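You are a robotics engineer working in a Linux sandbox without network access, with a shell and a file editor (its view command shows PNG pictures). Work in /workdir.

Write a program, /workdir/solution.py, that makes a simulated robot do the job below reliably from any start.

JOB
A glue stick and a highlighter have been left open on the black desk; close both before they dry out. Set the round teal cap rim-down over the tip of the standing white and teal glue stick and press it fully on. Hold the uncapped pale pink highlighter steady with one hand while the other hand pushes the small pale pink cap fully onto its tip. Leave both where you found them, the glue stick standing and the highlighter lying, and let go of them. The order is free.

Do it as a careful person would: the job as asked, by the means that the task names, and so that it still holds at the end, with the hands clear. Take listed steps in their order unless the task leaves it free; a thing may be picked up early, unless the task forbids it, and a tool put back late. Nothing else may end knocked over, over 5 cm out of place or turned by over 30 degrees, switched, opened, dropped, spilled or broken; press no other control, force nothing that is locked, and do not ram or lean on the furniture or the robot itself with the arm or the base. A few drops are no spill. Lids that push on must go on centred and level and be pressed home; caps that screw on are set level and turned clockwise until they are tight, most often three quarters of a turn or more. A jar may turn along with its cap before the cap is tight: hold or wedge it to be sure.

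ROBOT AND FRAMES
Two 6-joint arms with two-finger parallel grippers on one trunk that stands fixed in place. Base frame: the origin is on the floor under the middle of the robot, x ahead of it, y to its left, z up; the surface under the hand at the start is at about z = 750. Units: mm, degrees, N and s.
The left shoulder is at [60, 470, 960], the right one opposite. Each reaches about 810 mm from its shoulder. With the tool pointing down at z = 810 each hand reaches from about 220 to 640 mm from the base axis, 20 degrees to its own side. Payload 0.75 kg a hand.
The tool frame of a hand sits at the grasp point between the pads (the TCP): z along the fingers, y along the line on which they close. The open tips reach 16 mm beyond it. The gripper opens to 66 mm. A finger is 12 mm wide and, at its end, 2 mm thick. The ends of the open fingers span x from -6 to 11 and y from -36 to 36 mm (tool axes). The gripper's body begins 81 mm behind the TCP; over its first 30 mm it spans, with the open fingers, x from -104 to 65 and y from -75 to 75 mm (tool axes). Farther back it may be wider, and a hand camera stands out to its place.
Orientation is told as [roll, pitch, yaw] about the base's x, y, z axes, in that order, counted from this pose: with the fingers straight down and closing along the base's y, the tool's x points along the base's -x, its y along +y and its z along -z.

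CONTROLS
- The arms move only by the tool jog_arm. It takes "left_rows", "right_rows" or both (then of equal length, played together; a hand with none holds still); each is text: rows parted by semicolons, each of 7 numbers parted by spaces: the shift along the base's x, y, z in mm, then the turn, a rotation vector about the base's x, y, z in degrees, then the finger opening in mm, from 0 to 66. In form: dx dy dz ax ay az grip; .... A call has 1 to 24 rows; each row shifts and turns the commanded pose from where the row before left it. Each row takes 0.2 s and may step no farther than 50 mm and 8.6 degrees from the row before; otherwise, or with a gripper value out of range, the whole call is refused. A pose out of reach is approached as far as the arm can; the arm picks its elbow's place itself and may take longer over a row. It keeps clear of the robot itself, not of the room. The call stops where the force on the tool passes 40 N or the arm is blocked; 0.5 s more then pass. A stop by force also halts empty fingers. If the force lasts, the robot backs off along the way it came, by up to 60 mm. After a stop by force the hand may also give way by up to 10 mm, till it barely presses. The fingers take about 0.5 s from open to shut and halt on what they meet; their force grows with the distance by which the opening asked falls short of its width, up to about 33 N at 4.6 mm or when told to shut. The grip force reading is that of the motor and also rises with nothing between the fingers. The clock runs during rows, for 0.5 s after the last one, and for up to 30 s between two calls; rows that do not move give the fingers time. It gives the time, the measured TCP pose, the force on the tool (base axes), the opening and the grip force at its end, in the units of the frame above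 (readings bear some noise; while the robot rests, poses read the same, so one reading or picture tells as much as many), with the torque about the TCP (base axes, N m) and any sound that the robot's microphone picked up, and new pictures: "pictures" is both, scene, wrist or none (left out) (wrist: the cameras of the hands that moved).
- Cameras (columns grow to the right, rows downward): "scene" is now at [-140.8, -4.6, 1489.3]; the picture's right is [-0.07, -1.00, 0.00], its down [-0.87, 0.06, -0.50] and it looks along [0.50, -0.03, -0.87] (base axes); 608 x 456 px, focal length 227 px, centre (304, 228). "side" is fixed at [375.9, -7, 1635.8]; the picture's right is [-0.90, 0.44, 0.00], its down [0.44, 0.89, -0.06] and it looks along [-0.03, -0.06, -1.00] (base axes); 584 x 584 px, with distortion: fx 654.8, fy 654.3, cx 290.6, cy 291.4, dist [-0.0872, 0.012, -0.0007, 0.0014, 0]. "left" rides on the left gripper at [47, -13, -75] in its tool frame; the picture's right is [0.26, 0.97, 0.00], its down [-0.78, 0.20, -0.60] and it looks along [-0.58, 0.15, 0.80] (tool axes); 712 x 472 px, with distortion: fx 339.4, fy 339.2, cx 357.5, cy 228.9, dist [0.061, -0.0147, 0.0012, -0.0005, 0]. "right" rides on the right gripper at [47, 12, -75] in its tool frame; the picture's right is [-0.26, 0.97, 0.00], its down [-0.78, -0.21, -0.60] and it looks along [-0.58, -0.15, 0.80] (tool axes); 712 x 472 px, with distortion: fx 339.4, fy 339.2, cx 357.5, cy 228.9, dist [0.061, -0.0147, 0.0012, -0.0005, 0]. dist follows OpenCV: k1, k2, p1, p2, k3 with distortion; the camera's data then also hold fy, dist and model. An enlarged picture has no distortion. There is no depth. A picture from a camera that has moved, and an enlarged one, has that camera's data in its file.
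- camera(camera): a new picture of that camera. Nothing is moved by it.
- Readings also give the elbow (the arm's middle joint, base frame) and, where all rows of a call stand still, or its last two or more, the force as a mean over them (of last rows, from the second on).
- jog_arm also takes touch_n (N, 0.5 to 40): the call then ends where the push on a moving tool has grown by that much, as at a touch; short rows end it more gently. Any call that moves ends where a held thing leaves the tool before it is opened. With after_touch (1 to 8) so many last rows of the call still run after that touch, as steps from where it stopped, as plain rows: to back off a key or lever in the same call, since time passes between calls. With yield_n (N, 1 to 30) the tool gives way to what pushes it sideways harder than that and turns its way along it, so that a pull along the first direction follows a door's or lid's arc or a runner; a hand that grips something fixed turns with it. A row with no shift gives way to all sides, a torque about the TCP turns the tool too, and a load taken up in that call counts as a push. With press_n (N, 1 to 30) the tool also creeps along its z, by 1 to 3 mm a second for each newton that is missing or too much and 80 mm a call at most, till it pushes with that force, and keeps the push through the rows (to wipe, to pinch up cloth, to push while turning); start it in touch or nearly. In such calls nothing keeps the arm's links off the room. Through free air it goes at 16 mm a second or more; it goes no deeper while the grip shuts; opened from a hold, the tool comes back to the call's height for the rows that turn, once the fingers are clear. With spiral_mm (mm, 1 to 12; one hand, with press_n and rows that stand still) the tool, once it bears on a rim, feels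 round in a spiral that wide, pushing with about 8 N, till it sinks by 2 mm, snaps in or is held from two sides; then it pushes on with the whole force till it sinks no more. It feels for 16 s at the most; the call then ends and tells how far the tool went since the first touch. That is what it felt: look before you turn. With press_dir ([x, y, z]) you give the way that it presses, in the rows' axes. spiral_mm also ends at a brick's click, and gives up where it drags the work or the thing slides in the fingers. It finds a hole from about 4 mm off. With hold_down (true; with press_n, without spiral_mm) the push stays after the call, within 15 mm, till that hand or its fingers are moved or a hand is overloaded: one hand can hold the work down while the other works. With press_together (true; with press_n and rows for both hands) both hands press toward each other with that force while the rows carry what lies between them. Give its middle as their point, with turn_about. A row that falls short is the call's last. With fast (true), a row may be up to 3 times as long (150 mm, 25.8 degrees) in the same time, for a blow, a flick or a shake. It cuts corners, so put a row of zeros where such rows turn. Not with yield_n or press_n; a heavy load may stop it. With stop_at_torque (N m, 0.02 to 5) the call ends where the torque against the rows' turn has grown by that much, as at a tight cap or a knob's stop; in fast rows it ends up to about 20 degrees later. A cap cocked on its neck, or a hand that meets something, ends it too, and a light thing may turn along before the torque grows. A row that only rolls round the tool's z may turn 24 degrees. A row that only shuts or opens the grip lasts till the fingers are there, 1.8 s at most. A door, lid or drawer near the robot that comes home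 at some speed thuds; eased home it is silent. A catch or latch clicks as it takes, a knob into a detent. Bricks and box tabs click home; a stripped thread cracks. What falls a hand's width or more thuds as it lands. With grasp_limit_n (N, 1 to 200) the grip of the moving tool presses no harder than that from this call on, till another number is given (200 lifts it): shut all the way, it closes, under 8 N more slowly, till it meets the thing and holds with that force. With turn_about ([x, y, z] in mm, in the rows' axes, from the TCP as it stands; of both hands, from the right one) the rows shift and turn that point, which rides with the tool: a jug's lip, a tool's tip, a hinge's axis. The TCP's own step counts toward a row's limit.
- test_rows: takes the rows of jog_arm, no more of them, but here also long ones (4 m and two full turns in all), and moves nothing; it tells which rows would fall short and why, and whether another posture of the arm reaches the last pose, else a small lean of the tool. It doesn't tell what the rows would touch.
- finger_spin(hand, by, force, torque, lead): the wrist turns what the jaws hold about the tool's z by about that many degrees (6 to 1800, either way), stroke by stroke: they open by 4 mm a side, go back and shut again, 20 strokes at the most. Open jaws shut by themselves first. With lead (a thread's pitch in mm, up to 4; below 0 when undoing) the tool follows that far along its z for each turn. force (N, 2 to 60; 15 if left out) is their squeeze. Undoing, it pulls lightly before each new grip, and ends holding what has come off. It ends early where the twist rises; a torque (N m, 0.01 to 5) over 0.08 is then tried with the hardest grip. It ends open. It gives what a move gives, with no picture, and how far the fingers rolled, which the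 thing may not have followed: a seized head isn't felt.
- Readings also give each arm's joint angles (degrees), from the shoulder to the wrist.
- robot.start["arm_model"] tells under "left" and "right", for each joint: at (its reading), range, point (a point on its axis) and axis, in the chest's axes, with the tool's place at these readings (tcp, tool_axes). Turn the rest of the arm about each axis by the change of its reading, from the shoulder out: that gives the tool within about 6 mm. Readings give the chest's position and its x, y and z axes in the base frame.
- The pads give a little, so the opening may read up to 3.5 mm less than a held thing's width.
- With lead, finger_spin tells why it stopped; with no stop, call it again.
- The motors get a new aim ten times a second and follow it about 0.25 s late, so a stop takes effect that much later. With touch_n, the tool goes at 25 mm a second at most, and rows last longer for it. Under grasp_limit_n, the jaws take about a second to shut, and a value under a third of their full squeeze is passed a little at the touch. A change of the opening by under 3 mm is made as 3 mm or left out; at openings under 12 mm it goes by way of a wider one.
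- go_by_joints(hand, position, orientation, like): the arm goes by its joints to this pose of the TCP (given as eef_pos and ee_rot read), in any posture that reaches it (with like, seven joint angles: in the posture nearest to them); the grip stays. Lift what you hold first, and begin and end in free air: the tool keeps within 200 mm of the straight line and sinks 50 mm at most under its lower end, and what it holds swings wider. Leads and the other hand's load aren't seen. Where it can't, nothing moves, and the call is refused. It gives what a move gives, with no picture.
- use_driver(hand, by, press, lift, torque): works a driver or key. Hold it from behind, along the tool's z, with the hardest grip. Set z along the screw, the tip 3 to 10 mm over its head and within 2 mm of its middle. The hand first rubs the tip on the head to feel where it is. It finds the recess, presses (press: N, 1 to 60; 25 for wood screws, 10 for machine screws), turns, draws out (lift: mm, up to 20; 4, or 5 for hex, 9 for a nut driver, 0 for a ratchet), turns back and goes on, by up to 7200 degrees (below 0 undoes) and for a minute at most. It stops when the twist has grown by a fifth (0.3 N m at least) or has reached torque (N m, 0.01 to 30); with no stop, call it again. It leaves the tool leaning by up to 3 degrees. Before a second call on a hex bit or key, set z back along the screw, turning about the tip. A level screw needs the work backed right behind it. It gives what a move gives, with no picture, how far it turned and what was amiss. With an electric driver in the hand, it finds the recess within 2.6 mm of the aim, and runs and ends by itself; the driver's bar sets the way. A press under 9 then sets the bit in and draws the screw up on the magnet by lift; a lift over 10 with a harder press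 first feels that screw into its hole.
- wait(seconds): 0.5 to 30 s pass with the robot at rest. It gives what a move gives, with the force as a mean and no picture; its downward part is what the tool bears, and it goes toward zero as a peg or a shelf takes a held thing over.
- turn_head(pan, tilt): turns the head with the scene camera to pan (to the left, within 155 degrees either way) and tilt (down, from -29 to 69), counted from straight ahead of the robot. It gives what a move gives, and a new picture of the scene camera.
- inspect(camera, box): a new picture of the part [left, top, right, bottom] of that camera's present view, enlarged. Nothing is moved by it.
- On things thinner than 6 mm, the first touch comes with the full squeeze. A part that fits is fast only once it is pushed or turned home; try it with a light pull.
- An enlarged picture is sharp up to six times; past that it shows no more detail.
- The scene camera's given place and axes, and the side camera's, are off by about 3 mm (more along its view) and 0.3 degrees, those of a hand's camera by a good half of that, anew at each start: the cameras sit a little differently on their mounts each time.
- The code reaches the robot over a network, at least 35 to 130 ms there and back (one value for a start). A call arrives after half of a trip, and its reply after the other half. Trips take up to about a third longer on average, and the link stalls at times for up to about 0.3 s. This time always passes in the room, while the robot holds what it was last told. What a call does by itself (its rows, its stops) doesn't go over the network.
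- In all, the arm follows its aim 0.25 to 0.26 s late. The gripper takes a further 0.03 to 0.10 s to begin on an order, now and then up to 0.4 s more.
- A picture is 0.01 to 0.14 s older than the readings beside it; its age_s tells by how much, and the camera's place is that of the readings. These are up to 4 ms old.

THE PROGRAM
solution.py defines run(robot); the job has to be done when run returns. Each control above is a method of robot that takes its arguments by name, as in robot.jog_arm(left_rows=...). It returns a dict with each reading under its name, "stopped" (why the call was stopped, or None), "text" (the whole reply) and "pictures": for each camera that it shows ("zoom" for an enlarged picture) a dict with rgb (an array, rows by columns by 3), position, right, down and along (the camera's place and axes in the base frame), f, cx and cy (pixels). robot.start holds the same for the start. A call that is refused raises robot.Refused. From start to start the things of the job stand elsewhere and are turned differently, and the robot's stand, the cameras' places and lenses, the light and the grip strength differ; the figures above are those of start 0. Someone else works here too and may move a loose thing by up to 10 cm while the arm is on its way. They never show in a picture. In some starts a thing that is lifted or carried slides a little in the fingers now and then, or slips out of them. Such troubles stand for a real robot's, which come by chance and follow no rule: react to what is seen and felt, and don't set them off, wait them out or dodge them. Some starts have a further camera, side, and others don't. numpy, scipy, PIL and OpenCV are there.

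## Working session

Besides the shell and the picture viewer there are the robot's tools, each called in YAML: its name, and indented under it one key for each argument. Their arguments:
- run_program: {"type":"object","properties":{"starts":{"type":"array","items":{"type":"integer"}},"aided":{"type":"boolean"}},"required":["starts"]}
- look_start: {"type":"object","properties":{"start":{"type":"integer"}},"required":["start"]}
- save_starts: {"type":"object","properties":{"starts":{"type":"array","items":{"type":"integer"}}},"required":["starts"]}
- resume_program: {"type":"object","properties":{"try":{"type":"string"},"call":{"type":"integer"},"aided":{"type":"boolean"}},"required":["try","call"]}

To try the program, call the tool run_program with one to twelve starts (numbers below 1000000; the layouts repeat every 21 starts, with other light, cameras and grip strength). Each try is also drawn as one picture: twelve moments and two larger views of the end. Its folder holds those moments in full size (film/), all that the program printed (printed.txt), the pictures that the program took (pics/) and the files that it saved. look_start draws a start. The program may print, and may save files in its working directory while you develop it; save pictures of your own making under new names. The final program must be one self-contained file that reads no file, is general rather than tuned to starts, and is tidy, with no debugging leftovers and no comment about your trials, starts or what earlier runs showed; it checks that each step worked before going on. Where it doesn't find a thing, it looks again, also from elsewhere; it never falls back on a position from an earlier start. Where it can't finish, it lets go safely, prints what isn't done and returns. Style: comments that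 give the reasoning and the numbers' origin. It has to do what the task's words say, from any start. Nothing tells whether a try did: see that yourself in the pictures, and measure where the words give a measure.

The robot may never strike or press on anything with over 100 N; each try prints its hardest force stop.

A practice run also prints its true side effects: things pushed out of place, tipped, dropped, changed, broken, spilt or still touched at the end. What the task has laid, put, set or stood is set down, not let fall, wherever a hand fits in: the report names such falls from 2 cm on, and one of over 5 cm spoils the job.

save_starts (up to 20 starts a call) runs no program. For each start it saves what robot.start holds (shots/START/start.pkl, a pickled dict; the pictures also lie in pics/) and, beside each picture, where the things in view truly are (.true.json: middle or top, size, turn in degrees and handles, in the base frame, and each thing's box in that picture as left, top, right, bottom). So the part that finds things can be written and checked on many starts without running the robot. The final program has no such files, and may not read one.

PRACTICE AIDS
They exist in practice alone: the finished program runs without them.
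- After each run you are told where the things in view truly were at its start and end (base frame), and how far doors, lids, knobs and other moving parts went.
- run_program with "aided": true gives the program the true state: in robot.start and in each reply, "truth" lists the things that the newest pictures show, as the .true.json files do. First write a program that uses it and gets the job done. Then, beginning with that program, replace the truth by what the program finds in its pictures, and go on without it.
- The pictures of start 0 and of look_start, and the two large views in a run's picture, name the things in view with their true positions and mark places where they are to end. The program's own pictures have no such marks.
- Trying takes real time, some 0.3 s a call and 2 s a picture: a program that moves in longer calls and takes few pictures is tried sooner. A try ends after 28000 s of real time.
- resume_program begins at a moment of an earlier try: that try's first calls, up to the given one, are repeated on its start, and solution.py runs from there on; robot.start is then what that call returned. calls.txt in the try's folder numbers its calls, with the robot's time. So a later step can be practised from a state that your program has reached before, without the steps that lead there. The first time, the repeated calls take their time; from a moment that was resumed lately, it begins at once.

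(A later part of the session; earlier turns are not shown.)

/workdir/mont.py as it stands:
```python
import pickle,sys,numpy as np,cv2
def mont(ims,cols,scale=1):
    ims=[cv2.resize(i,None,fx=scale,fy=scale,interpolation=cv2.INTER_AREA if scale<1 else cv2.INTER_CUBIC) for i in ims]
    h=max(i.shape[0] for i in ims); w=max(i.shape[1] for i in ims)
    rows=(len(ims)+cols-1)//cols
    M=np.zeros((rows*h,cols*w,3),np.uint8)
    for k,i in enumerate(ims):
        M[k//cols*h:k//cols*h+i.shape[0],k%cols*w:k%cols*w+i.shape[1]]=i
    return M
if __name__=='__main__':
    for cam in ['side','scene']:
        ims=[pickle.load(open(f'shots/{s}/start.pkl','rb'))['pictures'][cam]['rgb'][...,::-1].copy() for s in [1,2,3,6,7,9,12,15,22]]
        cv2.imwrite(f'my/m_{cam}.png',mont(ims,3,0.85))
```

```bash
cd /workdir; cat > dev_base.py <<'E'
import numpy as np, cv2, pickle, time
from scipy.spatial.transform import Rotation as Rot
np.set_printoptions(precision=2,suppress=True,linewidth=170)
R0=np.diag([-1.,1,-1])
def ori(rpy): return Rot.from_euler('xyz',rpy,degrees=True).as_matrix()@R0
def tilted(az,tilt): return Rot.from_euler('ZY',[az,-tilt],degrees=True).as_matrix()@R0
def rvec(R): return Rot.from_matrix(R).as_rotvec(degrees=True)
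def rmat(v): return Rot.from_rotvec(v,degrees=True).as_matrix()
def proj(p,X):
    d=np.array(X)-p['position']; z=d@p['along']
    return np.array([p['cx']+p['f']*(d@p['right'])/z,p['cy']+p['f']*(d@p['down'])/z])
class Dev:
    def __init__(s,robot):
        s.robot=robot; s.r=robot.start; s.log=[]; s.grip={'left':66,'right':66}
        s.T={t['name']:t for t in robot.start.get('truth',[])}
        s.cmd={h:s.pose(h) for h in ('left','right')}
    def pose(s,h): return np.array(s.r[h+'_eef_pos']),ori(s.r[h+'_ee_rot'])
    def rec(s,tag,r):
        if 'left_eef_pos' in r: s.r=r
        for t in r.get('truth',[]) or []: s.T[t['name']]=t
        s.log.append((tag,r)); return r
    def show(s,h,tag=''):
        r=s.r; p,R=s.pose(h); c=s.cmd[h]
        print(tag,'t',r['clock'],h,p,'err',p-c[0],rvec(R@c[1].T),'F',r[h+'_contact_force'],'gap',r[h+'_finger_gap'],r[h+'_gripper_force'],'q',r[h+'_joint angles'],r['stopped'] or '')
    def rows(s,h,d,rv=(0,0,0),n=1,tag='',**kw):
        d=np.array(d,float); rv=np.array(rv,float)
        row=' '.join('%.3f'%v for v in [*(d/n),*(rv/n),s.grip[h]])
        r=s.rec(tag,s.robot.jog_arm(**{h+'_rows':';'.join([row]*n)},**kw))
        s.cmd[h]=(s.cmd[h][0]+d,rmat(rv)@s.cmd[h][1])
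        s.show(h,tag); return r
    def move(s,h,pos,R,step=35,tag='',**kw):
        d=np.array(pos)-s.cmd[h][0]; rv=rvec(R@s.cmd[h][1].T)
        n=int(max(1,np.ceil(np.linalg.norm(d)/step),np.ceil(np.linalg.norm(rv)/8)))
        return s.rows(h,d,rv,n,tag,**kw)
    def cam(s,c,tag=''): return s.rec(tag,s.robot.camera(camera=c))
    def zoom(s,c,box,tag=''): return s.rec(tag,s.robot.inspect(camera=c,box=[int(b) for b in box]))
    def zoomat(s,c,X,tag=''):
        p=s.robot.start['pictures'][c]; u=proj(p,X); w,h=(50,38) if c=='scene' else (48,48)
        return s.zoom(c,[u[0]-w,u[1]-h,u[0]+w,u[1]+h],tag)
    def save(s): pickle.dump((s.robot.start,s.log),open('log.pkl','wb'))
E
cat > exp.py <<'E'
def run(robot):
    D=Dev(robot); T=D.T
    try:
        D.move('left',[300,300,1000],tilted(0,0))
        g=np.array(T['glue stick']['centre'])
        R=tilted(42,45)
        D.move('right',g+[-90,-80,140],R)
        D.move('right',g+[-30,-27,50],R,pictures='wrist',tag='glue')
        D.zoom('right',[200,0,560,240],'gluez')
        for i in range(3): D.rows('right',[0,0,0],tag='zero')
        for ax in range(3):
            e=np.eye(3)[ax]
            for sg in (1,1,1,1,-1,-1,-1,-1): D.rows('right',e*sg*1.0,tag='step%d %+d'%(ax,sg))
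        D.move('right',g+[0,0,75],R,tag='up')
        for gp in (25,12,0,66):
            D.grip['right']=gp
            D.rows('right',[0,0,0],n=3,pictures='wrist',tag='gap%d'%gp)
            if gp in (12,66): D.zoomat('scene',g+[-20,-20,90],'sc%d'%gp); D.zoomat('side',g+[-20,-20,90],'sd%d'%gp)
        c=np.array(T['highlighter cap']['centre'])
        D.move('right',c+[0,0,130],tilted(45,0))
        D.move('right',c+[0,0,50],tilted(45,0),pictures='wrist',tag='cap')
        D.move('right',c+[-21,21,30],tilted(45,0),pictures='wrist',tag='tip')
        D.zoom('right',[250,120,490,280],'tipz')
    finally: D.save()
E
cat dev_base.py exp.py > solution.py
```

```text
(no output)
```

run_program:
  starts: [0]
  aided: true

```text
start 0: the program ran to its end; ended at 38 s after 44 calls; force stops 0; side effects: none; picture: runs/004_start0/film.png
truly, at the start (base frame, mm): glue stick middle [494.0, -74.0, 791.0], turned 92.0 degrees; highlighter middle [364.0, -116.0, 756.0], turned -45.0 degrees; glue stick cap middle [523.0, 42.0, 767.0], turned -135.0 degrees; highlighter cap middle [417.0, -106.0, 768.0], turned -135.0 degrees; review notepad middle [478.0, -340.0, 752.0], turned -134.0 degrees; bead bracelet middle [556.0, -236.0, 755.0], turned -135.0 degrees; chilli sticker sheet middle [402.0, -430.0, 750.0], its own corners [[381.0, -324.0, 750.0], [295.0, -413.0, 751.0], [424.0, -537.0, 750.0], [510.0, -448.0, 750.0]], 100% lying open; flower ruler middle [548.0, -302.0, 751.0], turned -134.0 degrees
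truly, at the end (base frame, mm): glue stick middle [494.0, -74.0, 791.0], turned 92.0 degrees; highlighter middle [364.0, -116.0, 756.0], turned -45.0 degrees; highlighter cap middle [417.0, -106.0, 768.0], turned -135.0 degrees; glue stick cap middle [523.0, 42.0, 767.0], turned -135.0 degrees; bead bracelet middle [556.0, -236.0, 755.0], turned -135.0 degrees; reading sticker middle [610.0, -194.0, 750.0], turned -135.0 degrees; blossom note pack middle [662.0, -140.0, 751.0], turned -135.0 degrees; flower ruler middle [548.0, -302.0, 751.0], turned -134.0 degrees; review notepad middle [478.0, -340.0, 752.0], turned -134.0 degrees; bouquet sticker middle [608.0, -277.0, 750.0], turned -135.0 degrees; library card sticker middle [648.0, -239.0, 750.0], turned -135.0 degrees; coffee sticker middle [705.0, -181.0, 751.0], turned -135.0 degrees; torn sticker middle [719.0, -51.0, 750.0], turned -123.0 degrees; chilli sticker sheet middle [402.0, -430.0, 750.0], its own corners [[381.0, -324.0, 750.0], [295.0, -413.0, 751.0], [424.0, -537.0, 750.0], [510.0, -448.0, 750.0]], 100% lying open; dark rose sticker middle [576.0, -384.0, 750.0], turned -135.0 degrees; potion sticker middle [702.0, -256.0, 750.0], turned -135.0 degrees
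 [-3.9 -0.2 -0.9] [-0.08  0.73  0.32] F [3.0, 3.8, -0.7] gap 66.0 0.0 q [42.7, 28.0, 0.0, 107.3, 10.0, 0.5, -9.6] 
step2 +1 t 22.1 right [ 459.9 -101.3  840.9] err [-4.1 -0.3 -2.1] [-0.15  0.81  0.32] F [4.2, 3.3, -1.2] gap 66.0 0.1 q [42.7, 28.0, 0.0, 107.3, 10.1, 0.5, -9.6] 
step2 +1 t 22.9 right [ 459.8 -101.5  840.8] err [-4.2 -0.5 -3.2] [-0.15  0.81  0.32] F [4.5, 3.2, -2.1] gap 66.0 0.1 q [42.6, 28.0, 0.0, 107.3, 10.1, 0.5, -9.6] 
step2 +1 t 23.6 right [ 459.5 -101.6  840.6] err [-4.5 -0.6 -4.4] [-0.22  0.88  0.32] F [1.5, 2.2, -2.2] gap 66.0 0.1 q [42.7, 28.0, 0.0, 107.3, 9.9, 0.6, -9.4] 
step2 -1 t 24.4 right [ 459.2 -101.8  840.2] err [-4.8 -0.8 -3.8] [-0.35  1.03  0.42] F [2.1, 1.4, -2.1] gap 66.0 0.1 q [42.7, 28.0, 0.0, 107.3, 10.1, 0.8, -9.6] 
step2 -1 t 25.2 right [ 459.2 -102.1  840.1] err [-4.8 -1.1 -2.9] [-0.35  1.03  0.42] F [6.3, 3.9, -1.8] gap 66.0 0.1 q [42.6, 28.0, 0.0, 107.4, 10.1, 0.8, -9.7] 
step2 -1 t 25.9 right [ 459.  -102.2  839.9] err [-5.  -1.2 -2.1] [-0.3   1.08  0.39] F [3.6, 1.4, 1.3] gap 66.0 0.0 q [42.6, 28.0, 0.0, 107.4, 10.2, 0.7, -9.7] 
step2 -1 t 26.7 right [ 459.2 -102.2  839.9] err [-4.8 -1.2 -1.1] [-0.28  0.95  0.42] F [2.9, 2.0, 2.2] gap 66.0 0.1 q [42.6, 28.0, 0.0, 107.4, 10.2, 0.6, -9.7] 
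up t 27.6 right [486.4 -78.1 866.8] err [-7.6 -4.1  0.8] [-0.03  0.78  0.39] F [-12.1, -10.6, 2.1] gap 66.0 0.0 q [42.5, 29.7, 0.0, 97.5, 2.0, 8.4, -1.7] 
gap25 t 29.0 right [487.8 -77.  867.8] err [-6.2 -3.   1.8] [-0.29  0.95  0.62] F [-13.6, -10.7, 1.4] gap 25.0 0.1 q [42.4, 29.9, 0.0, 96.7, 2.5, 9.3, -2.3] 
gap12 t 30.4 right [489.6 -78.2 868.2] err [-4.4 -4.2  2.2] [-0.2   0.76  0.25] F [-9.2, -9.3, 1.9] gap 12.0 0.0 q [42.3, 29.9, 0.0, 96.7, 1.0, 9.1, -0.7] 
gap0 t 31.9 right [489.2 -78.1 867.2] err [-4.8 -4.1  1.2] [-0.4   0.98  0.25] F [-11.1, -11.8, 1.9] gap 0.0 25.6 q [42.3, 30.0, 0.0, 96.6, 1.0, 9.4, -0.8] 
gap66 t 34.3 right [489.2 -78.1 867.2] err [-4.8 -4.1  1.2] [-0.52  1.01  0.28] F [-2.8, -2.8, -1.4] gap 66.0 0.0 q [42.3, 30.0, 0.0, 96.6, 0.9, 9.6, -0.8] 
 t 36.2 right [ 415.6 -109.4  900. ] err [-1.4 -3.4  2. ] [ 0.21  0.49 -0.2 ] F [-14.2, -16.3, -1.9] gap 66.0 0.1 q [45.2, 33.9, 0.0, 70.7, 0.5, 75.6, 0.2] 
cap t 37.4 right [ 416.3 -107.1  824.2] err [-0.7 -1.1  6.2] [ 0.28  0.28 -0.2 ] F [3.8, 3.4, 5.6] gap 66.0 0.1 q [45.3, 39.8, 0.0, 75.6, 0.5, 64.7, 0.2] 
tip t 38.3 right [396.1 -87.1 803. ] err [ 0.1 -2.1  5. ] [ 0.35  0.35 -0.1 ] F [4.0, 3.4, 5.0] gap 66.0 0.1 q [48.6, 41.9, 0.0, 76.1, 0.5, 62.0, 3.4]
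```

```bash
cd /workdir; ls runs/004_start0; cut -c1-150 runs/004_start0/printed.txt | sed 's/gap 66.0 0.[01]//' | head -28; cat > showlog.py <<'E'
import pickle,sys,cv2
from mont import mont
def load(run): return pickle.load(open(f'runs/{run}/log.pkl','rb'))
if __name__=='__main__':
    st,log=load(sys.argv[1]); tags=sys.argv[4:]
    ims=[]
    for t in tags:
        for tag,r in log:
            if tag==t.split(':')[0]:
                for k,p in r['pictures'].items():
                    if ':' in t and k!=t.split(':')[1]: continue
                    im=p['rgb'][...,::-1].copy(); cv2.putText(im,tag+' '+k,(5,15),0,0.5,(0,255,255),1); ims.append(im)
    cv2.imwrite('my/a.png',mont(ims,int(sys.argv[2]),float(sys.argv[3])))
E
python3 showlog.py 004_start0 2 1 glue gluez gap25 gap12 cap tipz
```

```text
calls.txt
film
film.png
log.pkl
pics
printed.txt
solution.py
 t 2.0 left [ 298.1  297.4 1004.2] err [-1.9 -2.6  4.2] [ 0.1  0.3 -0. ] F [9.7, -8.6, 4.2]  q [35.9, -10.9, 0.0, 112.8, 0.1, 78.4, 35.8] 
 t 4.2 right [ 399.2 -150.3  937.8] err [-4.8  3.7  6.8] [0.4  0.09 0.95] F [0.8, 2.1, 6.8]  q [43.3, 4.2, 0.0, 121.7, 0.4, 8.8, 0.0] 
glue t 5.9 right [ 457.7 -104.4  841.8] err [-6.3 -3.4  0.8] [-0.28  0.96  0.22] F [-11.1, -7.8, 5.4]  q [42.6, 27.4, 0.0, 108.1, 13.1, 0.
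zero t 6.8 right [ 458.1 -104.   841.8] err [-5.9 -3.   0.8] [-0.27  0.83  0.25] F [-10.0, -7.6, 6.1]  q [42.5, 27.5, 0.0, 107.9, 12.9, 0.
zero t 7.5 right [ 458.4 -103.7  841.8] err [-5.6 -2.7  0.8] [-0.22  0.88  0.32] F [-10.5, -6.8, 4.7]  q [42.5, 27.5, 0.0, 107.9, 12.8, 0.
zero t 8.3 right [ 458.6 -103.5  842. ] err [-5.4 -2.5  1. ] [-0.22  0.88  0.32] F [-10.0, -7.3, 3.8]  q [42.5, 27.5, 0.0, 107.9, 12.8, 0.
step0 +1 t 9.1 right [ 459.2 -102.5  843.4] err [-5.8 -1.5  2.4] [-0.34  0.91  0.55] F [-12.6, -8.8, 3.0]  q [42.6, 27.5, 0.0, 107.4, 12.1
step0 +1 t 9.8 right [ 459.4 -102.4  843.5] err [-6.6 -1.4  2.5] [-0.29  0.95  0.52] F [-12.0, -8.0, 3.5]  q [42.5, 27.5, 0.0, 107.4, 12.5
step0 +1 t 10.6 right [ 461.  -102.3  843.6] err [-6.  -1.3  2.6] [-0.28  0.95  0.42] F [-13.0, -9.3, 2.7]  q [42.4, 27.6, 0.0, 107.0, 12.
step0 +1 t 11.4 right [ 461.4 -102.7  843.1] err [-6.6 -1.7  2.1] [-0.4   0.98  0.35] F [-12.1, -8.1, 4.4]  q [42.4, 27.7, 0.0, 107.0, 12.
step0 -1 t 12.1 right [ 461.8 -102.2  843. ] err [-5.2 -1.2  2. ] [-0.4   0.98  0.35] F [-11.1, -7.7, 3.5]  q [42.4, 27.8, 0.0, 106.9, 12.
step0 -1 t 12.9 right [ 461.9 -102.1  843. ] err [-4.1 -1.1  2. ] [-0.4   0.98  0.35] F [-9.0, -7.6, 4.1]  q [42.4, 27.8, 0.0, 106.9, 12.5
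step0 -1 t 13.6 right [ 462.1 -102.3  843. ] err [-2.9 -1.3  2. ] [-0.35  1.03  0.22] F [-2.9, -2.6, 4.5]  q [42.3, 27.8, 0.0, 106.8, 12.4
step0 -1 t 14.4 right [ 462.1 -102.3  842.8] err [-1.9 -1.3  1.8] [-0.35  1.03  0.22] F [3.4, 0.5, 3.0]  q [42.3, 27.9, 0.0, 106.9, 12.2, 
step1 +1 t 15.2 right [ 462.  -102.4  842.7] err [-2.  -2.4  1.7] [-0.3   1.08  0.19] F [1.0, -2.0, 3.3] gap 66.0 0.2 q [42.3, 27.9, 0.0, 106.9, 11.9,
step1 +1 t 16.0 right [ 461.7 -102.1  842.6] err [-2.3 -3.1  1.6] [-0.3   1.08  0.19] F [-4.1, -2.6, 4.3]  q [42.4, 27.9, 0.0, 106.9, 11.3
step1 +1 t 16.8 right [ 462.2 -101.4  843.1] err [-1.8 -3.4  2.1] [0.02 0.83 0.16] F [-2.8, -4.1, 5.5]  q [42.5, 27.9, 0.0, 106.9, 11.2, 0
step1 +1 t 17.5 right [ 461.4 -100.   843.4] err [-2.6 -3.   2.4] [0.04 0.7  0.29] F [-4.5, -4.3, 6.0]  q [42.6, 27.9, 0.0, 106.9, 10.5, 0
step1 -1 t 18.3 right [461.2 -99.6 843.2] err [-2.8 -1.6  2.2] [0.14 0.8  0.23] F [-0.1, -0.5, 4.8]  q [42.6, 27.9, 0.0, 106.9, 10.3, 0.7,
step1 -1 t 19.1 right [461.2 -99.7 843. ] err [-2.8 -0.7  2. ] [0.09 0.75 0.36] F [3.3, 1.1, 3.2]  q [42.6, 28.0, 0.0, 106.9, 10.3, 0.7, -
step1 -1 t 19.8 right [ 461.  -100.2  842.6] err [-3.  -0.2  1.6] [-0.02  0.66  0.32] F [6.0, 3.2, 4.7]  q [42.6, 28.0, 0.0, 107.0, 10.3, 
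step1 -1 t 20.6 right [ 460.2 -101.2  841.3] err [-3.8 -0.2  0.3] [-0.08  0.73  0.22] F [6.6, 3.7, 3.5]  q [42.6, 28.0, 0.0, 107.2, 10.3, 
step2 +1 t 21.3 right [ 460.1 -101.2  841.1] err [-3.9 -0.2 -0.9] [-0.08  0.73  0.32] F [3.0, 3.8, -0.7]  q [42.7, 28.0, 0.0, 107.3, 10.0,
step2 +1 t 22.1 right [ 459.9 -101.3  840.9] err [-4.1 -0.3 -2.1] [-0.15  0.81  0.32] F [4.2, 3.3, -1.2]  q [42.7, 28.0, 0.0, 107.3, 10.1,
step2 +1 t 22.9 right [ 459.8 -101.5  840.8] err [-4.2 -0.5 -3.2] [-0.15  0.81  0.32] F [4.5, 3.2, -2.1]  q [42.6, 28.0, 0.0, 107.3, 10.1,
step2 +1 t 23.6 right [ 459.5 -101.6  840.6] err [-4.5 -0.6 -4.4] [-0.22  0.88  0.32] F [1.5, 2.2, -2.2]  q [42.7, 28.0, 0.0, 107.3, 9.9, 
step2 -1 t 24.4 right [ 459.2 -101.8  840.2] err [-4.8 -0.8 -3.8] [-0.35  1.03  0.42] F [2.1, 1.4, -2.1]  q [42.7, 28.0, 0.0, 107.3, 10.1,
step2 -1 t 25.2 right [ 459.2 -102.1  840.1] err [-4.8 -1.1 -2.9] [-0.35  1.03  0.42] F [6.3, 3.9, -1.8]  q [42.6, 28.0, 0.0, 107.4, 10.1,
```

View /workdir/my/a.png

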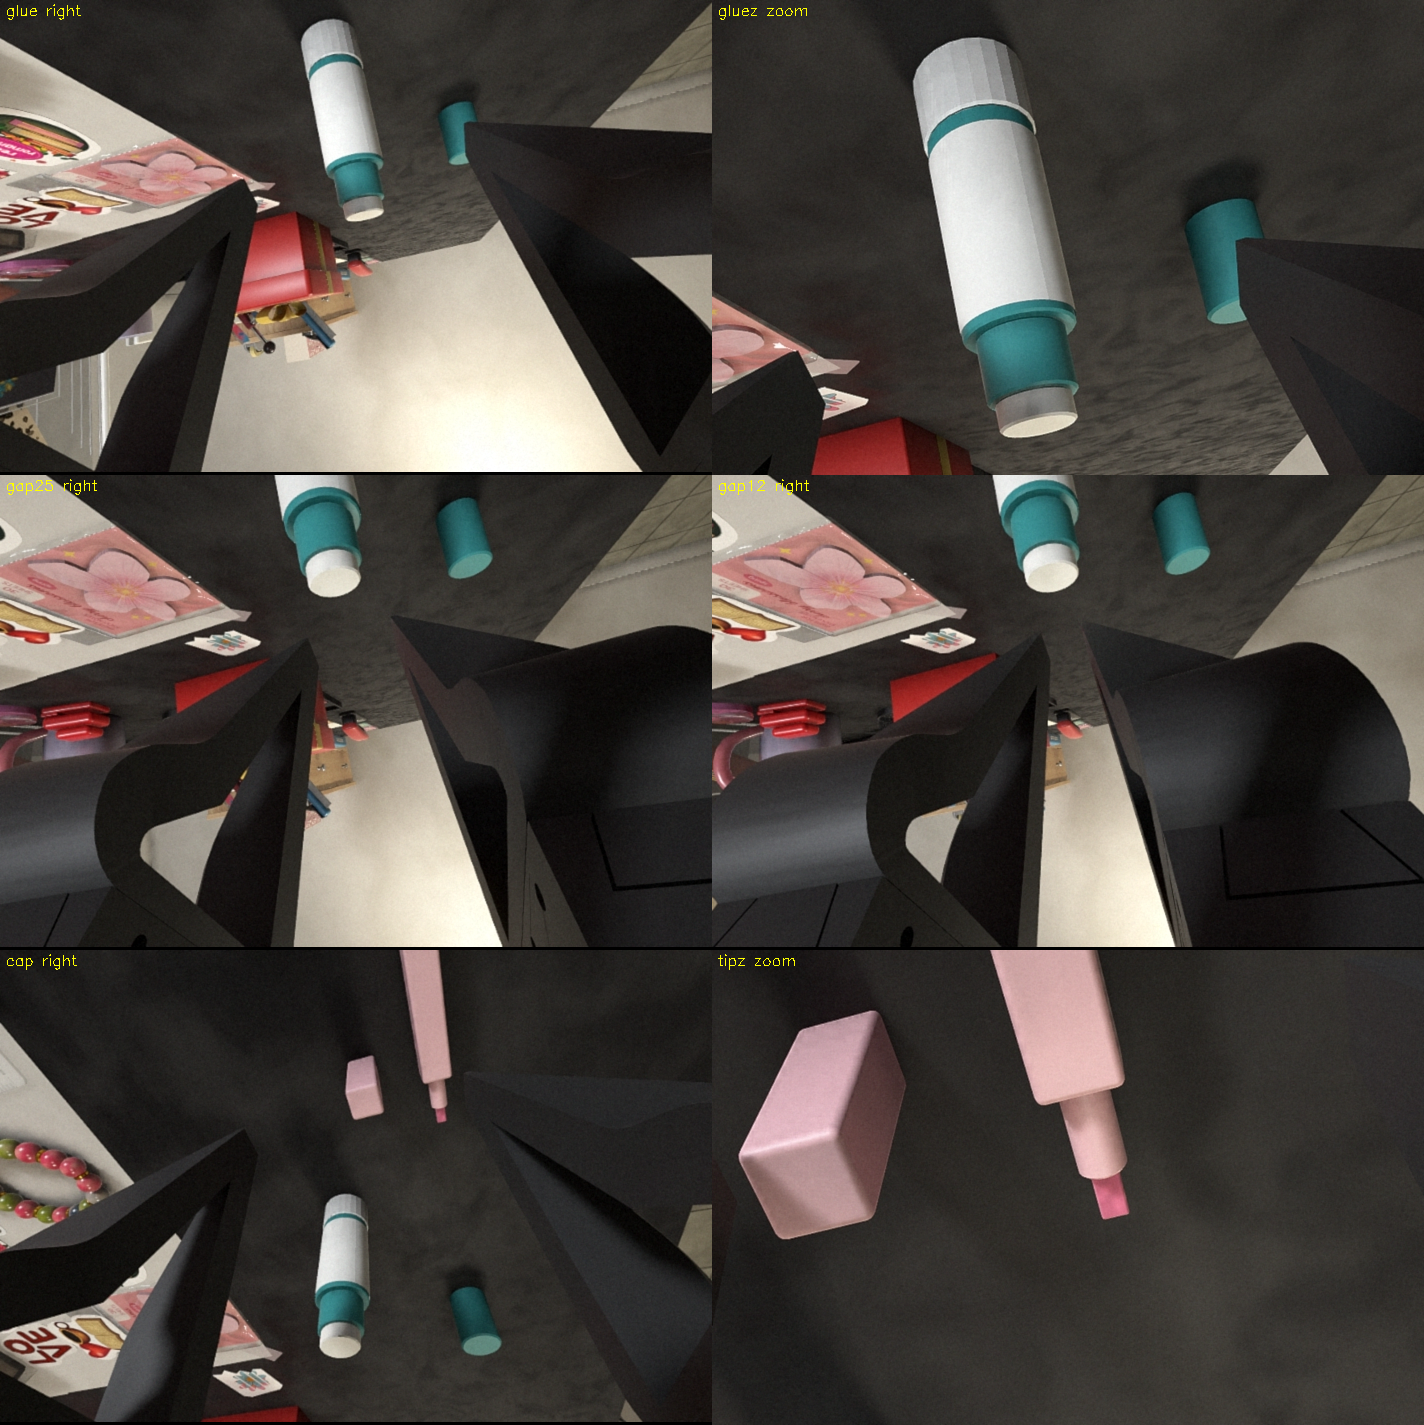

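```bash
cd /workdir; python3 showlog.py 004_start0 3 0.8 sc12 sd12 gap0 sc66 sd66 gap66; python3 -c "
import cv2,numpy as np
a=cv2.imread('my/a.png'); cv2.imwrite('my/a.png',(255*(a/255.)**0.55).astype(np.uint8))"
```

```text
(no output)
```

View /workdir/my/a.png

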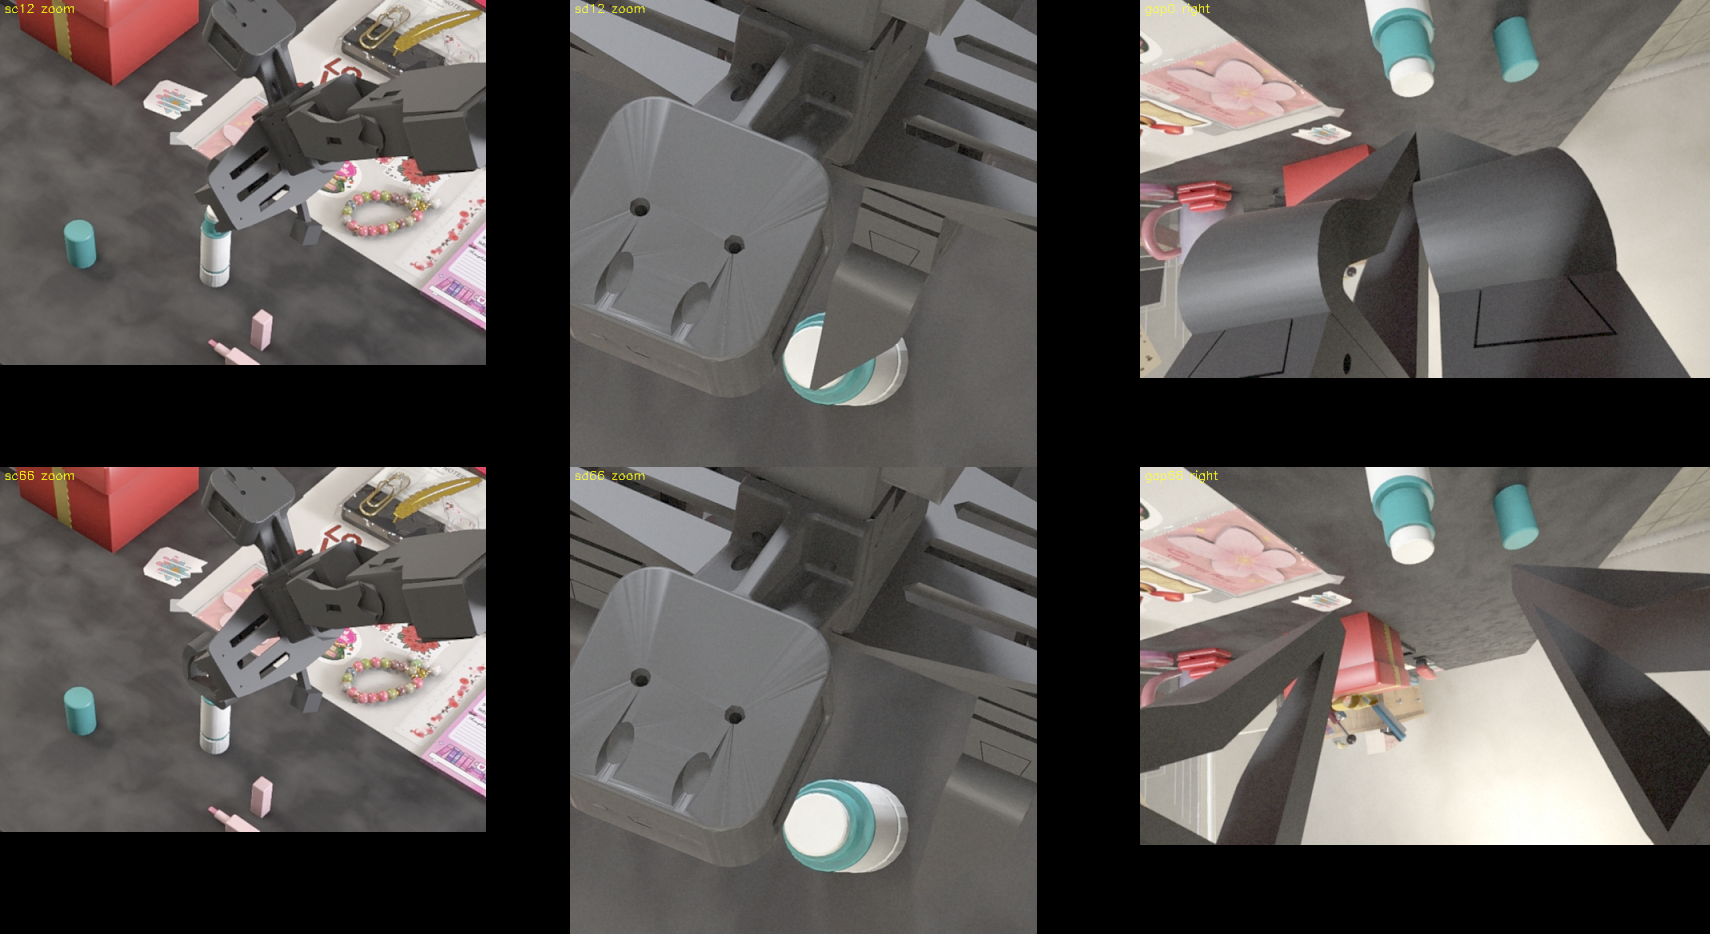

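```bash
cd /workdir; cat >> dev_base.py <<'E'
class Kin:
    J=[0,1,3,4,5,6]
    def __init__(s,start,h):
        m=start['arm_model'][h]; o=np.array(start['chest position'])
        s.at=np.array(m['at'])[s.J]; s.pt=np.array(m['point'])[s.J]+o; s.ax=np.array(m['axis'])[s.J]
        s.ax/=np.linalg.norm(s.ax,axis=1)[:,None]; s.rng=np.array(m['range'])[s.J]
        s.tcp=np.array(m['tcp'])+o; s.R=Rot.from_matrix(np.array(m['tool_axes']).T).as_matrix()
    def fk(s,q,jac=False):
        R=np.eye(3); t=np.zeros(3); A=[];P=[]
        for i in range(6):
            A.append(R@s.ax[i]); P.append(R@s.pt[i]+t)
            Ri=rmat(s.ax[i]*(q[i]-s.at[i])); t=R@(s.pt[i]-Ri@s.pt[i])+t; R=R@Ri
        p=R@s.tcp+t
        if not jac: return p,R@s.R
        A=np.array(A); return p,R@s.R,np.vstack([np.cross(A,p-np.array(P)).T*np.pi/180,A.T])
    def ik(s,p,R,q):
        q=np.array(q,float); W=np.array([1,1,1,3,3,3.])
        for i in range(60):
            a,B,J=s.fk(q,True); e=np.r_[p-a,rvec(R@B.T)]*W; J=J*W[:,None]
            d=np.linalg.solve(J.T@J+0.01*np.eye(6),J.T@e); q+=d*min(1,15/max(1e-9,abs(d).max()))
            if abs(d).max()<1e-4: break
        return q,np.linalg.norm(e)
def qread(r,h): return np.array(r[h+'_joint angles'])[Kin.J]
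E
cat > exp.py <<'E'
def run(robot):
    D=Dev(robot); T=D.T; K=Kin(robot.start,'right')
    D.show=lambda h,tag='':None
    try:
        D.move('left',[300,300,1000],tilted(0,0))
        D.move('right',[380,-100,900],tilted(45,10))
        def note(tag):
            p,R=D.pose('right'); q=K.ik(p,R,qread(D.r,'right'))[0]; qc=K.ik(*D.cmd['right'],q)[0]
            print(tag,D.r['clock'],p-D.cmd['right'][0],'q',q,'q-qc',q-qc,D.r['right_contact_force'])
        note('arr')
        for i in range(3): D.rows('right',[0,0,0]); note('zero')
        for i in range(3): D.rec('',robot.wait(seconds=4)); note('wait')
        qc=K.ik(*D.cmd['right'],qread(D.r,'right'))[0]
        for sg,n in ((1,10),(-1,16),(1,8)):
            for i in range(n):
                qc=qc+sg*0.15
                D.move('right',*K.fk(qc)); note('q%+d'%sg)
        for i in range(2): D.rec('',robot.wait(seconds=4)); note('wait')
        D.grip['right']=12
        D.move('right',[330,-60,900],tilted(0,0))
        D.move('left',[330,180,900],tilted(-90,50))
        D.move('left',[330,40,920],tilted(-90,50),pictures='wrist',tag='look')
        D.zoom('left',[240,130,480,290],'lookz')
        D.cam('right','lookr')
    finally: D.save()
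E
cat dev_base.py exp.py > solution.py
```

```text
(no output)
```

run_program:
  starts: [0]
  aided: true

```text
start 0: the program ran to its end; ended at 63 s after 49 calls; force stops 0; side effects: none; picture: runs/005_start0/film.png
truly, at the start (base frame, mm): glue stick middle [494.0, -74.0, 791.0], turned 92.0 degrees; highlighter middle [364.0, -116.0, 756.0], turned -45.0 degrees; glue stick cap middle [523.0, 42.0, 767.0], turned -135.0 degrees; highlighter cap middle [417.0, -106.0, 768.0], turned -135.0 degrees; review notepad middle [478.0, -340.0, 752.0], turned -134.0 degrees; bead bracelet middle [556.0, -236.0, 755.0], turned -135.0 degrees; chilli sticker sheet middle [402.0, -430.0, 750.0], its own corners [[381.0, -324.0, 750.0], [295.0, -413.0, 751.0], [424.0, -537.0, 750.0], [510.0, -448.0, 750.0]], 100% lying open; flower ruler middle [548.0, -302.0, 751.0], turned -134.0 degrees
truly, at the end (base frame, mm): glue stick middle [494.0, -74.0, 791.0], turned 92.0 degrees; highlighter middle [364.0, -116.0, 756.0], turned -45.0 degrees; highlighter cap middle [417.0, -106.0, 768.0], turned -135.0 degrees; glue stick cap middle [523.0, 42.0, 767.0], turned -135.0 degrees; bead bracelet middle [556.0, -236.0, 755.0], turned -135.0 degrees; reading sticker middle [610.0, -194.0, 750.0], turned -135.0 degrees; review notepad middle [478.0, -340.0, 752.0], turned -134.0 degrees; flower ruler middle [548.0, -302.0, 751.0], turned -134.0 degrees; blossom note pack middle [662.0, -140.0, 751.0], turned -135.0 degrees; bouquet sticker middle [608.0, -277.0, 750.0], turned -135.0 degrees; library card sticker middle [648.0, -239.0, 750.0], turned -135.0 degrees; chilli sticker sheet middle [402.0, -430.0, 750.0], its own corners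 [[381.0, -324.0, 750.0], [295.0, -413.0, 751.0], [424.0, -537.0, 750.0], [510.0, -448.0, 750.0]], 100% lying open; torn sticker middle [719.0, -51.0, 750.0], turned -123.0 degrees; coffee sticker middle [705.0, -181.0, 751.0], turned -135.0 degrees; dark rose sticker middle [576.0, -384.0, 750.0], turned -135.0 degrees; cushion sticker middle [547.0, -422.0, 750.0], turned -135.0 degrees
7, -3.1]
q-1 34.1 [ -6.75  -5.25 -10.74] q [49.63 24.7  89.88  0.38 58.11  4.34] q-qc [-0.14  0.33  1.51  0.98 -0.12 -0.78] [-4.8, -5.8, -5.3]
q-1 34.9 [ -6.53  -3.18 -10.21] q [49.58 24.71 89.36  0.33 58.03  4.32] q-qc [-0.03  0.49  1.14  1.08 -0.06 -0.66] [1.4, 2.8, -2.1]
q-1 35.8 [ -6.3  -4.3 -11.6] q [49.29 24.68 89.26  0.26 57.96  3.97] q-qc [-0.17  0.61  1.19  1.16  0.03 -0.86] [-4.9, -4.7, -6.4]
q-1 36.5 [ -6.57  -4.5  -12.7 ] q [49.21 24.69 89.02 -0.07 58.    3.86] q-qc [-0.1   0.78  1.11  0.99  0.22 -0.82] [-5.6, -5.7, -5.2]
q-1 37.3 [ -6.92  -4.88 -14.32] q [49.01 24.64 89.01 -0.05 57.77  3.65] q-qc [-0.16  0.87  1.25  1.15  0.13 -0.88] [-1.5, -0.7, -5.3]
q-1 38.1 [ -6.68  -4.95 -15.05] q [48.76 24.64 88.75 -0.01 57.74  3.28] q-qc [-0.25  1.02  1.13  1.34  0.26 -1.1 ] [-3.4, -2.4, -7.8]
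q-1 38.8 [ -6.92  -5.   -16.8 ] q [48.69 24.6  88.75 -0.35 57.39  3.19] q-qc [-0.17  1.13  1.28  1.16  0.06 -1.04] [0.4, 1.3, -5.3]
q-1 39.6 [ -6.46  -4.73 -18.16] q [48.47 24.54 88.74 -0.34 56.87  2.96] q-qc [-0.25  1.22  1.42  1.31 -0.32 -1.12] [4.2, 5.4, -5.1]
q-1 40.4 [ -6.1   -5.05 -18.73] q [48.32 24.5  88.48 -0.66 56.87  2.89] q-qc [-0.25  1.33  1.31  1.14 -0.16 -1.04] [-0.3, -1.0, -7.8]
q+1 41.1 [ -4.16  -4.63 -16.16] q [48.3  24.5  88.41 -0.42 56.93  2.74] q-qc [-0.41  1.18  1.1   1.23 -0.26 -1.34] [3.4, 5.3, -4.8]
q+1 41.9 [ -2.62  -4.   -13.8 ] q [48.43 24.51 88.39 -0.45 56.95  3.48] q-qc [-0.44  1.04  0.92  1.05 -0.39 -0.75] [3.7, 3.8, -5.1]
q+1 42.7 [ -1.58  -4.15 -11.35] q [48.47 24.44 88.42 -0.29 57.17  3.23] q-qc [-0.55  0.83  0.81  1.06 -0.32 -1.15] [0.7, 0.2, -5.0]
q+1 43.5 [-1.22 -2.58 -8.92] q [48.79 24.42 88.42 -0.37 57.2   3.69] q-qc [-0.38  0.65  0.65  0.83 -0.44 -0.84] [9.2, 9.6, -1.3]
q+1 44.2 [-0.37 -1.9  -7.  ] q [48.82 24.41 88.48  0.06 57.21  3.68] q-qc [-0.5   0.5   0.57  1.11 -0.57 -1.  ] [9.9, 9.2, 0.1]
q+1 45.0 [-1.  -2.2 -6.8] q [49.05 24.47 88.75  0.05 57.39  3.92] q-qc [-0.41  0.4   0.68  0.96 -0.54 -0.91] [9.8, 10.2, 0.3]
q+1 46.0 [-0.83 -2.48 -5.51] q [49.17 24.42 88.98  0.17 57.5   3.98] q-qc [-0.44  0.2   0.76  0.93 -0.58 -1.  ] [5.3, 4.1, -1.7]
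q+1 46.7 [-0.25 -1.85 -3.74] q [49.38 24.39 89.1   0.16 57.51  4.09] q-qc [-0.39  0.02  0.73  0.77 -0.72 -1.04] [5.1, 5.9, 1.2]
wait 51.3 [-1.25 -2.25 -4.34] q [49.43 24.38 89.22  0.17 57.6   4.14] q-qc [-0.33  0.01  0.85  0.77 -0.63 -0.99] [6.5, 5.7, 1.6]
wait 55.8 [-1.75 -2.35 -4.94] q [49.43 24.41 89.29  0.3  57.6   4.07] q-qc [-0.34  0.04  0.92  0.9  -0.64 -1.06] [4.3, 3.9, 0.0]
```

```bash
cd /workdir; head -24 runs/005_start0/printed.txt; python3 showlog.py 005_start0 2 1 look lookz lookr; python3 -c "
import cv2,numpy as np
a=cv2.imread('my/a.png'); cv2.imwrite('my/a.png',(255*(a/255.)**0.55).astype(np.uint8))"
```

```text
arr 4.0 [-5.3  0.3  4.8] q [49.65 23.   88.85 -0.02 57.96  4.54] q-qc [ 0.19 -1.07  0.78  0.88  0.03 -0.29] [-0.4, 0.9, 5.6]
zero 4.8 [-5.6  0.1  3.8] q [49.65 23.07 88.93  0.01 57.91  4.43] q-qc [ 0.19 -1.    0.86  0.91 -0.03 -0.4 ] [-2.0, -0.6, 4.1]
zero 5.6 [-5.6  0.   3.5] q [49.65 23.08 88.98  0.01 57.85  4.42] q-qc [ 0.18 -0.99  0.91  0.91 -0.08 -0.41] [-3.5, -2.2, 3.5]
zero 6.3 [-5.5  0.   2.9] q [49.68 23.19 88.9  -0.1  57.92  4.52] q-qc [ 0.21 -0.88  0.83  0.8  -0.01 -0.31] [-4.1, -2.9, 2.7]
wait 10.9 [-5.5 -0.3  2.3] q [49.65 23.25 88.92 -0.09 57.94  4.48] q-qc [ 0.19 -0.82  0.85  0.82  0.01 -0.35] [-2.6, -3.6, 2.1]
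wait 15.4 [-5.3 -0.1  1.8] q [49.65 23.34 88.88 -0.11 57.9   4.6 ] q-qc [ 0.19 -0.73  0.81  0.79 -0.04 -0.23] [-3.4, -3.3, 2.5]
wait 20.0 [-5.4 -0.7  1.2] q [49.61 23.34 88.98 -0.09 57.89  4.55] q-qc [ 0.15 -0.72  0.91  0.81 -0.04 -0.28] [-1.6, -3.2, 2.1]
q+1 20.8 [-3.63 -0.28  3.29] q [49.6  23.34 89.01  0.15 57.85  4.41] q-qc [-0.01 -0.88  0.79  0.9  -0.24 -0.57] [-0.6, 0.8, 3.7]
q+1 21.5 [-2.15 -1.05  3.06] q [49.56 23.42 89.35  0.29 57.62  4.3 ] q-qc [-0.2  -0.94  0.98  0.89 -0.61 -0.83] [1.9, 1.1, 4.0]
q+1 22.3 [-0.97 -1.51  4.32] q [49.58 23.41 89.54  0.43 57.64  4.24] q-qc [-0.33 -1.11  1.02  0.88 -0.75 -1.04] [2.5, 1.9, 4.3]
q+1 23.1 [-0.48 -1.64  4.96] q [49.64 23.5  89.65  0.67 57.81  4.28] q-qc [-0.42 -1.17  0.98  0.97 -0.72 -1.15] [2.1, 2.0, 5.9]
q+1 24.0 [ 0.51 -1.66  4.79] q [49.62 23.78 89.62  1.03 58.03  4.27] q-qc [-0.59 -1.04  0.8   1.19 -0.65 -1.31] [-0.5, -3.1, 2.7]
q+1 24.8 [-0.49 -2.46  4.51] q [49.88 23.99 89.7   0.96 58.66  4.59] q-qc [-0.49 -0.98  0.73  0.96 -0.18 -1.14] [-1.6, -3.6, 1.3]
q+1 25.6 [ 0.41 -1.95  5.11] q [50.04 24.11 89.79  0.96 58.64  4.75] q-qc [-0.48 -1.01  0.67  0.81 -0.34 -1.13] [2.0, 1.7, 6.5]
q+1 26.4 [ 0.61 -1.02  4.09] q [50.17 24.43 89.87  1.29 58.6   5.01] q-qc [-0.49 -0.84  0.6   0.99 -0.54 -1.01] [-1.1, -0.4, 3.7]
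q+1 27.3 [ 0.53 -1.58  3.76] q [50.25 24.53 90.17  1.54 58.67  5.17] q-qc [-0.56 -0.89  0.75  1.09 -0.61 -1.01] [-1.4, -2.6, 3.6]
q+1 28.1 [ 0.94 -2.21  3.91] q [50.35 24.65 90.34  1.57 58.88  5.36] q-qc [-0.61 -0.92  0.77  0.98 -0.55 -0.97] [2.8, 3.0, 6.2]
q-1 28.8 [-2.47 -3.48  0.76] q [50.35 24.7  90.46  1.62 59.11  5.35] q-qc [-0.46 -0.72  1.04  1.17 -0.18 -0.83] [-10.7, -12.8, -1.1]
q-1 29.6 [-4.59 -3.72 -1.21] q [50.35 24.71 90.42  1.55 59.16  4.98] q-qc [-0.31 -0.56  1.15  1.25  0.02 -1.05] [-10.3, -10.8, 0.1]
q-1 30.4 [-4.39 -2.35 -2.59] q [50.34 24.74 90.26  1.27 58.6   4.9 ] q-qc [-0.17 -0.37  1.14  1.12 -0.38 -0.98] [-0.4, -0.2, 1.7]
q-1 31.1 [-5.99 -2.76 -4.69] q [50.3  24.73 90.29  1.14 58.49  5.02] q-qc [-0.06 -0.24  1.32  1.14 -0.34 -0.71] [-9.5, -10.6, -2.9]
q-1 31.9 [-5.79 -3.36 -6.31] q [50.07 24.73 90.2   1.02 58.29  4.85] q-qc [-0.14 -0.08  1.38  1.17 -0.39 -0.73] [-1.6, -0.7, 1.2]
q-1 32.6 [-6.58 -3.94 -7.84] q [50.02 24.75 90.06  0.68 58.35  4.88] q-qc [-0.05  0.08  1.39  0.98 -0.18 -0.55] [-0.5, 1.0, -0.1]
q-1 33.4 [ -6.17  -5.81 -10.08] q [49.61 24.76 90.06  0.74 58.24  4.34] q-qc [-0.31  0.24  1.54  1.19 -0.14 -0.94] [-6.0, -5.7, -3.1]
```

View /workdir/my/a.png

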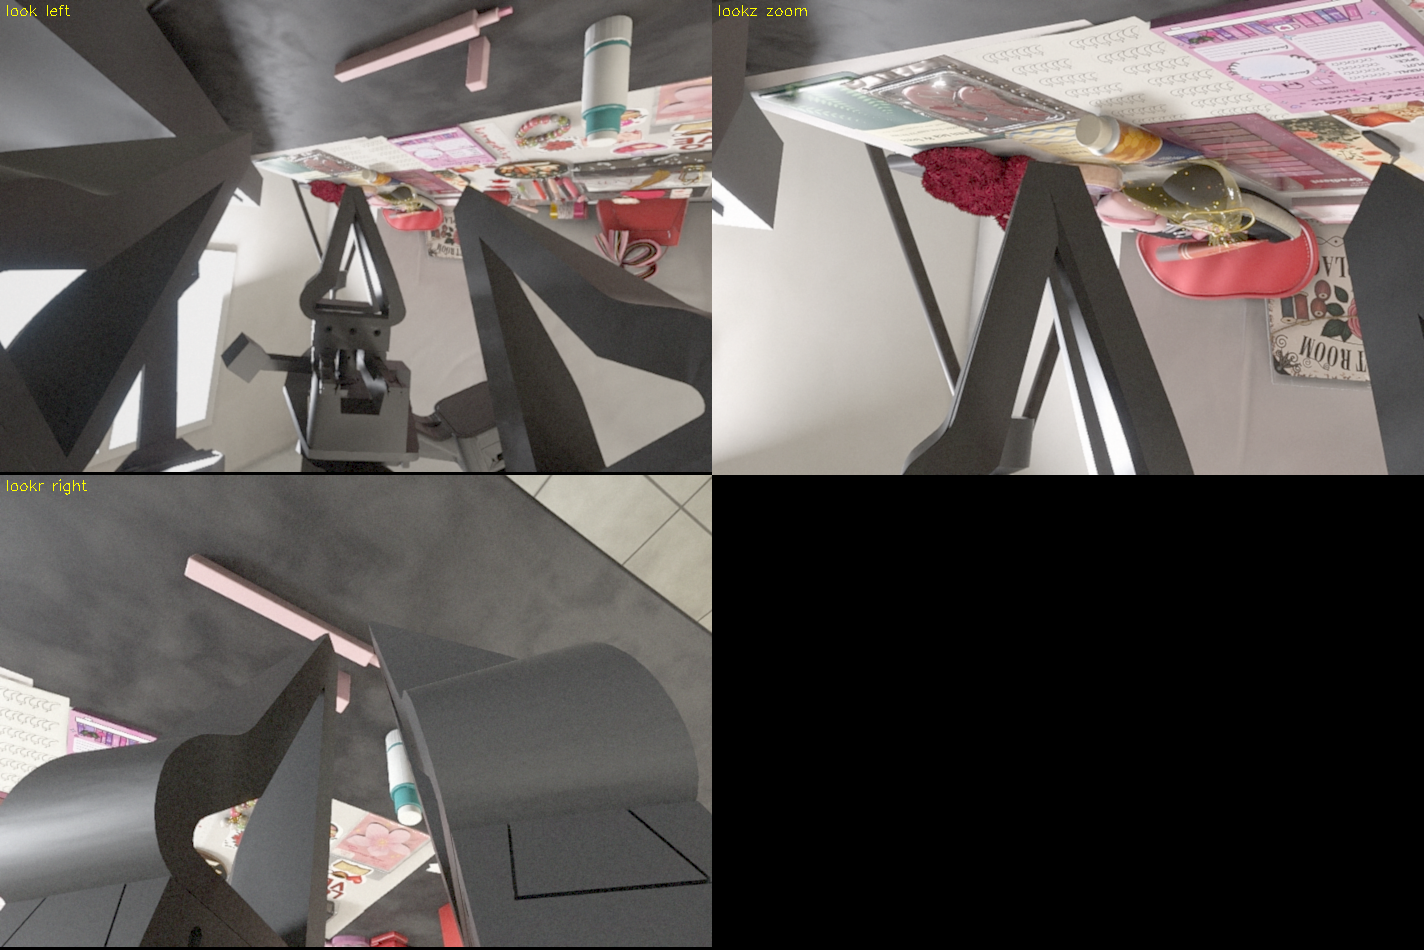

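```bash
cd /workdir; python3 - <<'E'
from showlog import *
import numpy as np
from dev_base import *
st,log=load('004_start0')
L=dict(log)
a=L['gluez']['pictures']['zoom']['rgb'][...,::-1]; b=L['tipz']['pictures']['zoom']['rgb'][...,::-1]
A=cv2.resize(a[20:460,180:400],None,fx=2.2,fy=2.2,interpolation=cv2.INTER_CUBIC); B=cv2.resize(b[30:310,10:440],None,fx=2.4,fy=2.4,interpolation=cv2.INTER_CUBIC)
M=np.zeros((A.shape[0],A.shape[1]+B.shape[1],3),np.uint8); M[:,:A.shape[1]]=A; M[:B.shape[0],A.shape[1]:]=B
cv2.imwrite('my/a.png',M)
for t in ('gluez','tipz'): print({k:v for k,v in L[t]['pictures']['zoom'].items() if k!='rgb'}, L[t].keys())
# finger corners on the inner faces
def back(r,u,y):
    p=r['pictures']['right']; K=np.array([[p['f'],0,p['cx']],[0,p['fy'],p['cy']],[0,0,1]])
    n=cv2.undistortPoints(np.array([[u]],float)+.5,K,p['dist'])[0,0]
    d=n[0]*p['right']+n[1]*p['down']+p['along']; R=ori(r['right_ee_rot']); o=R.T@(p['position']-r['right_eef_pos']); d=R.T@d
    return o+d*(y-o[1])/d[1], o
for u in [(246,179),(257,204),(201,470),(230,330)]: print(u,back(L['glue'],u,-33))
for u in [(467,123),(467,157),(642,470)]: print(u,back(L['glue'],u,33))
for u in [(308,164),(318,189)]: print(u,back(L['gap25'],u,-12.5))
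E
```

```text
{'position': array([ 386.5, -153.2,  863. ]), 'right': array([-0.51,  0.84,  0.19]), 'down': array([ 0.25, -0.06,  0.97]), 'along': array([ 0.82,  0.54, -0.18]), 'f': 682.1, 'cx': 312.4, 'cy': 451.4, 'age_s': 0.085} dict_keys(['stopped', 'text', '2.01 times; it has an f, cx and cy of its own', 'truth', 'pictures'])
{'position': array([ 355. , -111.9,  878.2]), 'right': array([-0.5 ,  0.87,  0.01]), 'down': array([0.7, 0.4, 0.6]), 'along': array([ 0.51,  0.3 , -0.8 ]), 'f': 1010.7, 'cx': 319.3, 'cy': 322.7, 'age_s': 0.069} dict_keys(['stopped', 'text', '2.98 times; it has an f, cx and cy of its own', 'truth', 'pictures'])
(246, 179) (array([  7.59, -33.  ,  16.41]), array([ 46.8 ,  11.78, -74.89]))
(257, 204) (array([ -0.76, -33.  ,  15.14]), array([ 46.8 ,  11.78, -74.89]))
(201, 470) (array([-15.03, -33.  , -50.51]), array([ 46.8 ,  11.78, -74.89]))
(230, 330) (array([ -9.18, -33.  , -25.61]), array([ 46.8 ,  11.78, -74.89]))
(467, 123) (array([ 6.53, 33.  , 19.57]), array([ 46.8 ,  11.78, -74.89]))
(467, 157) (array([-5.43, 33.  , 22.51]), array([ 46.8 ,  11.78, -74.89]))
(642, 470) (array([-10.67,  33.  , -57.4 ]), array([ 46.8 ,  11.78, -74.89]))
(308, 164) (array([  9.03, -12.5 ,  13.27]), array([ 47.02,  12.01, -75.24]))
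(318, 189) (array([  0.38, -12.5 ,  13.68]), array([ 47.02,  12.01, -75.24]))
```

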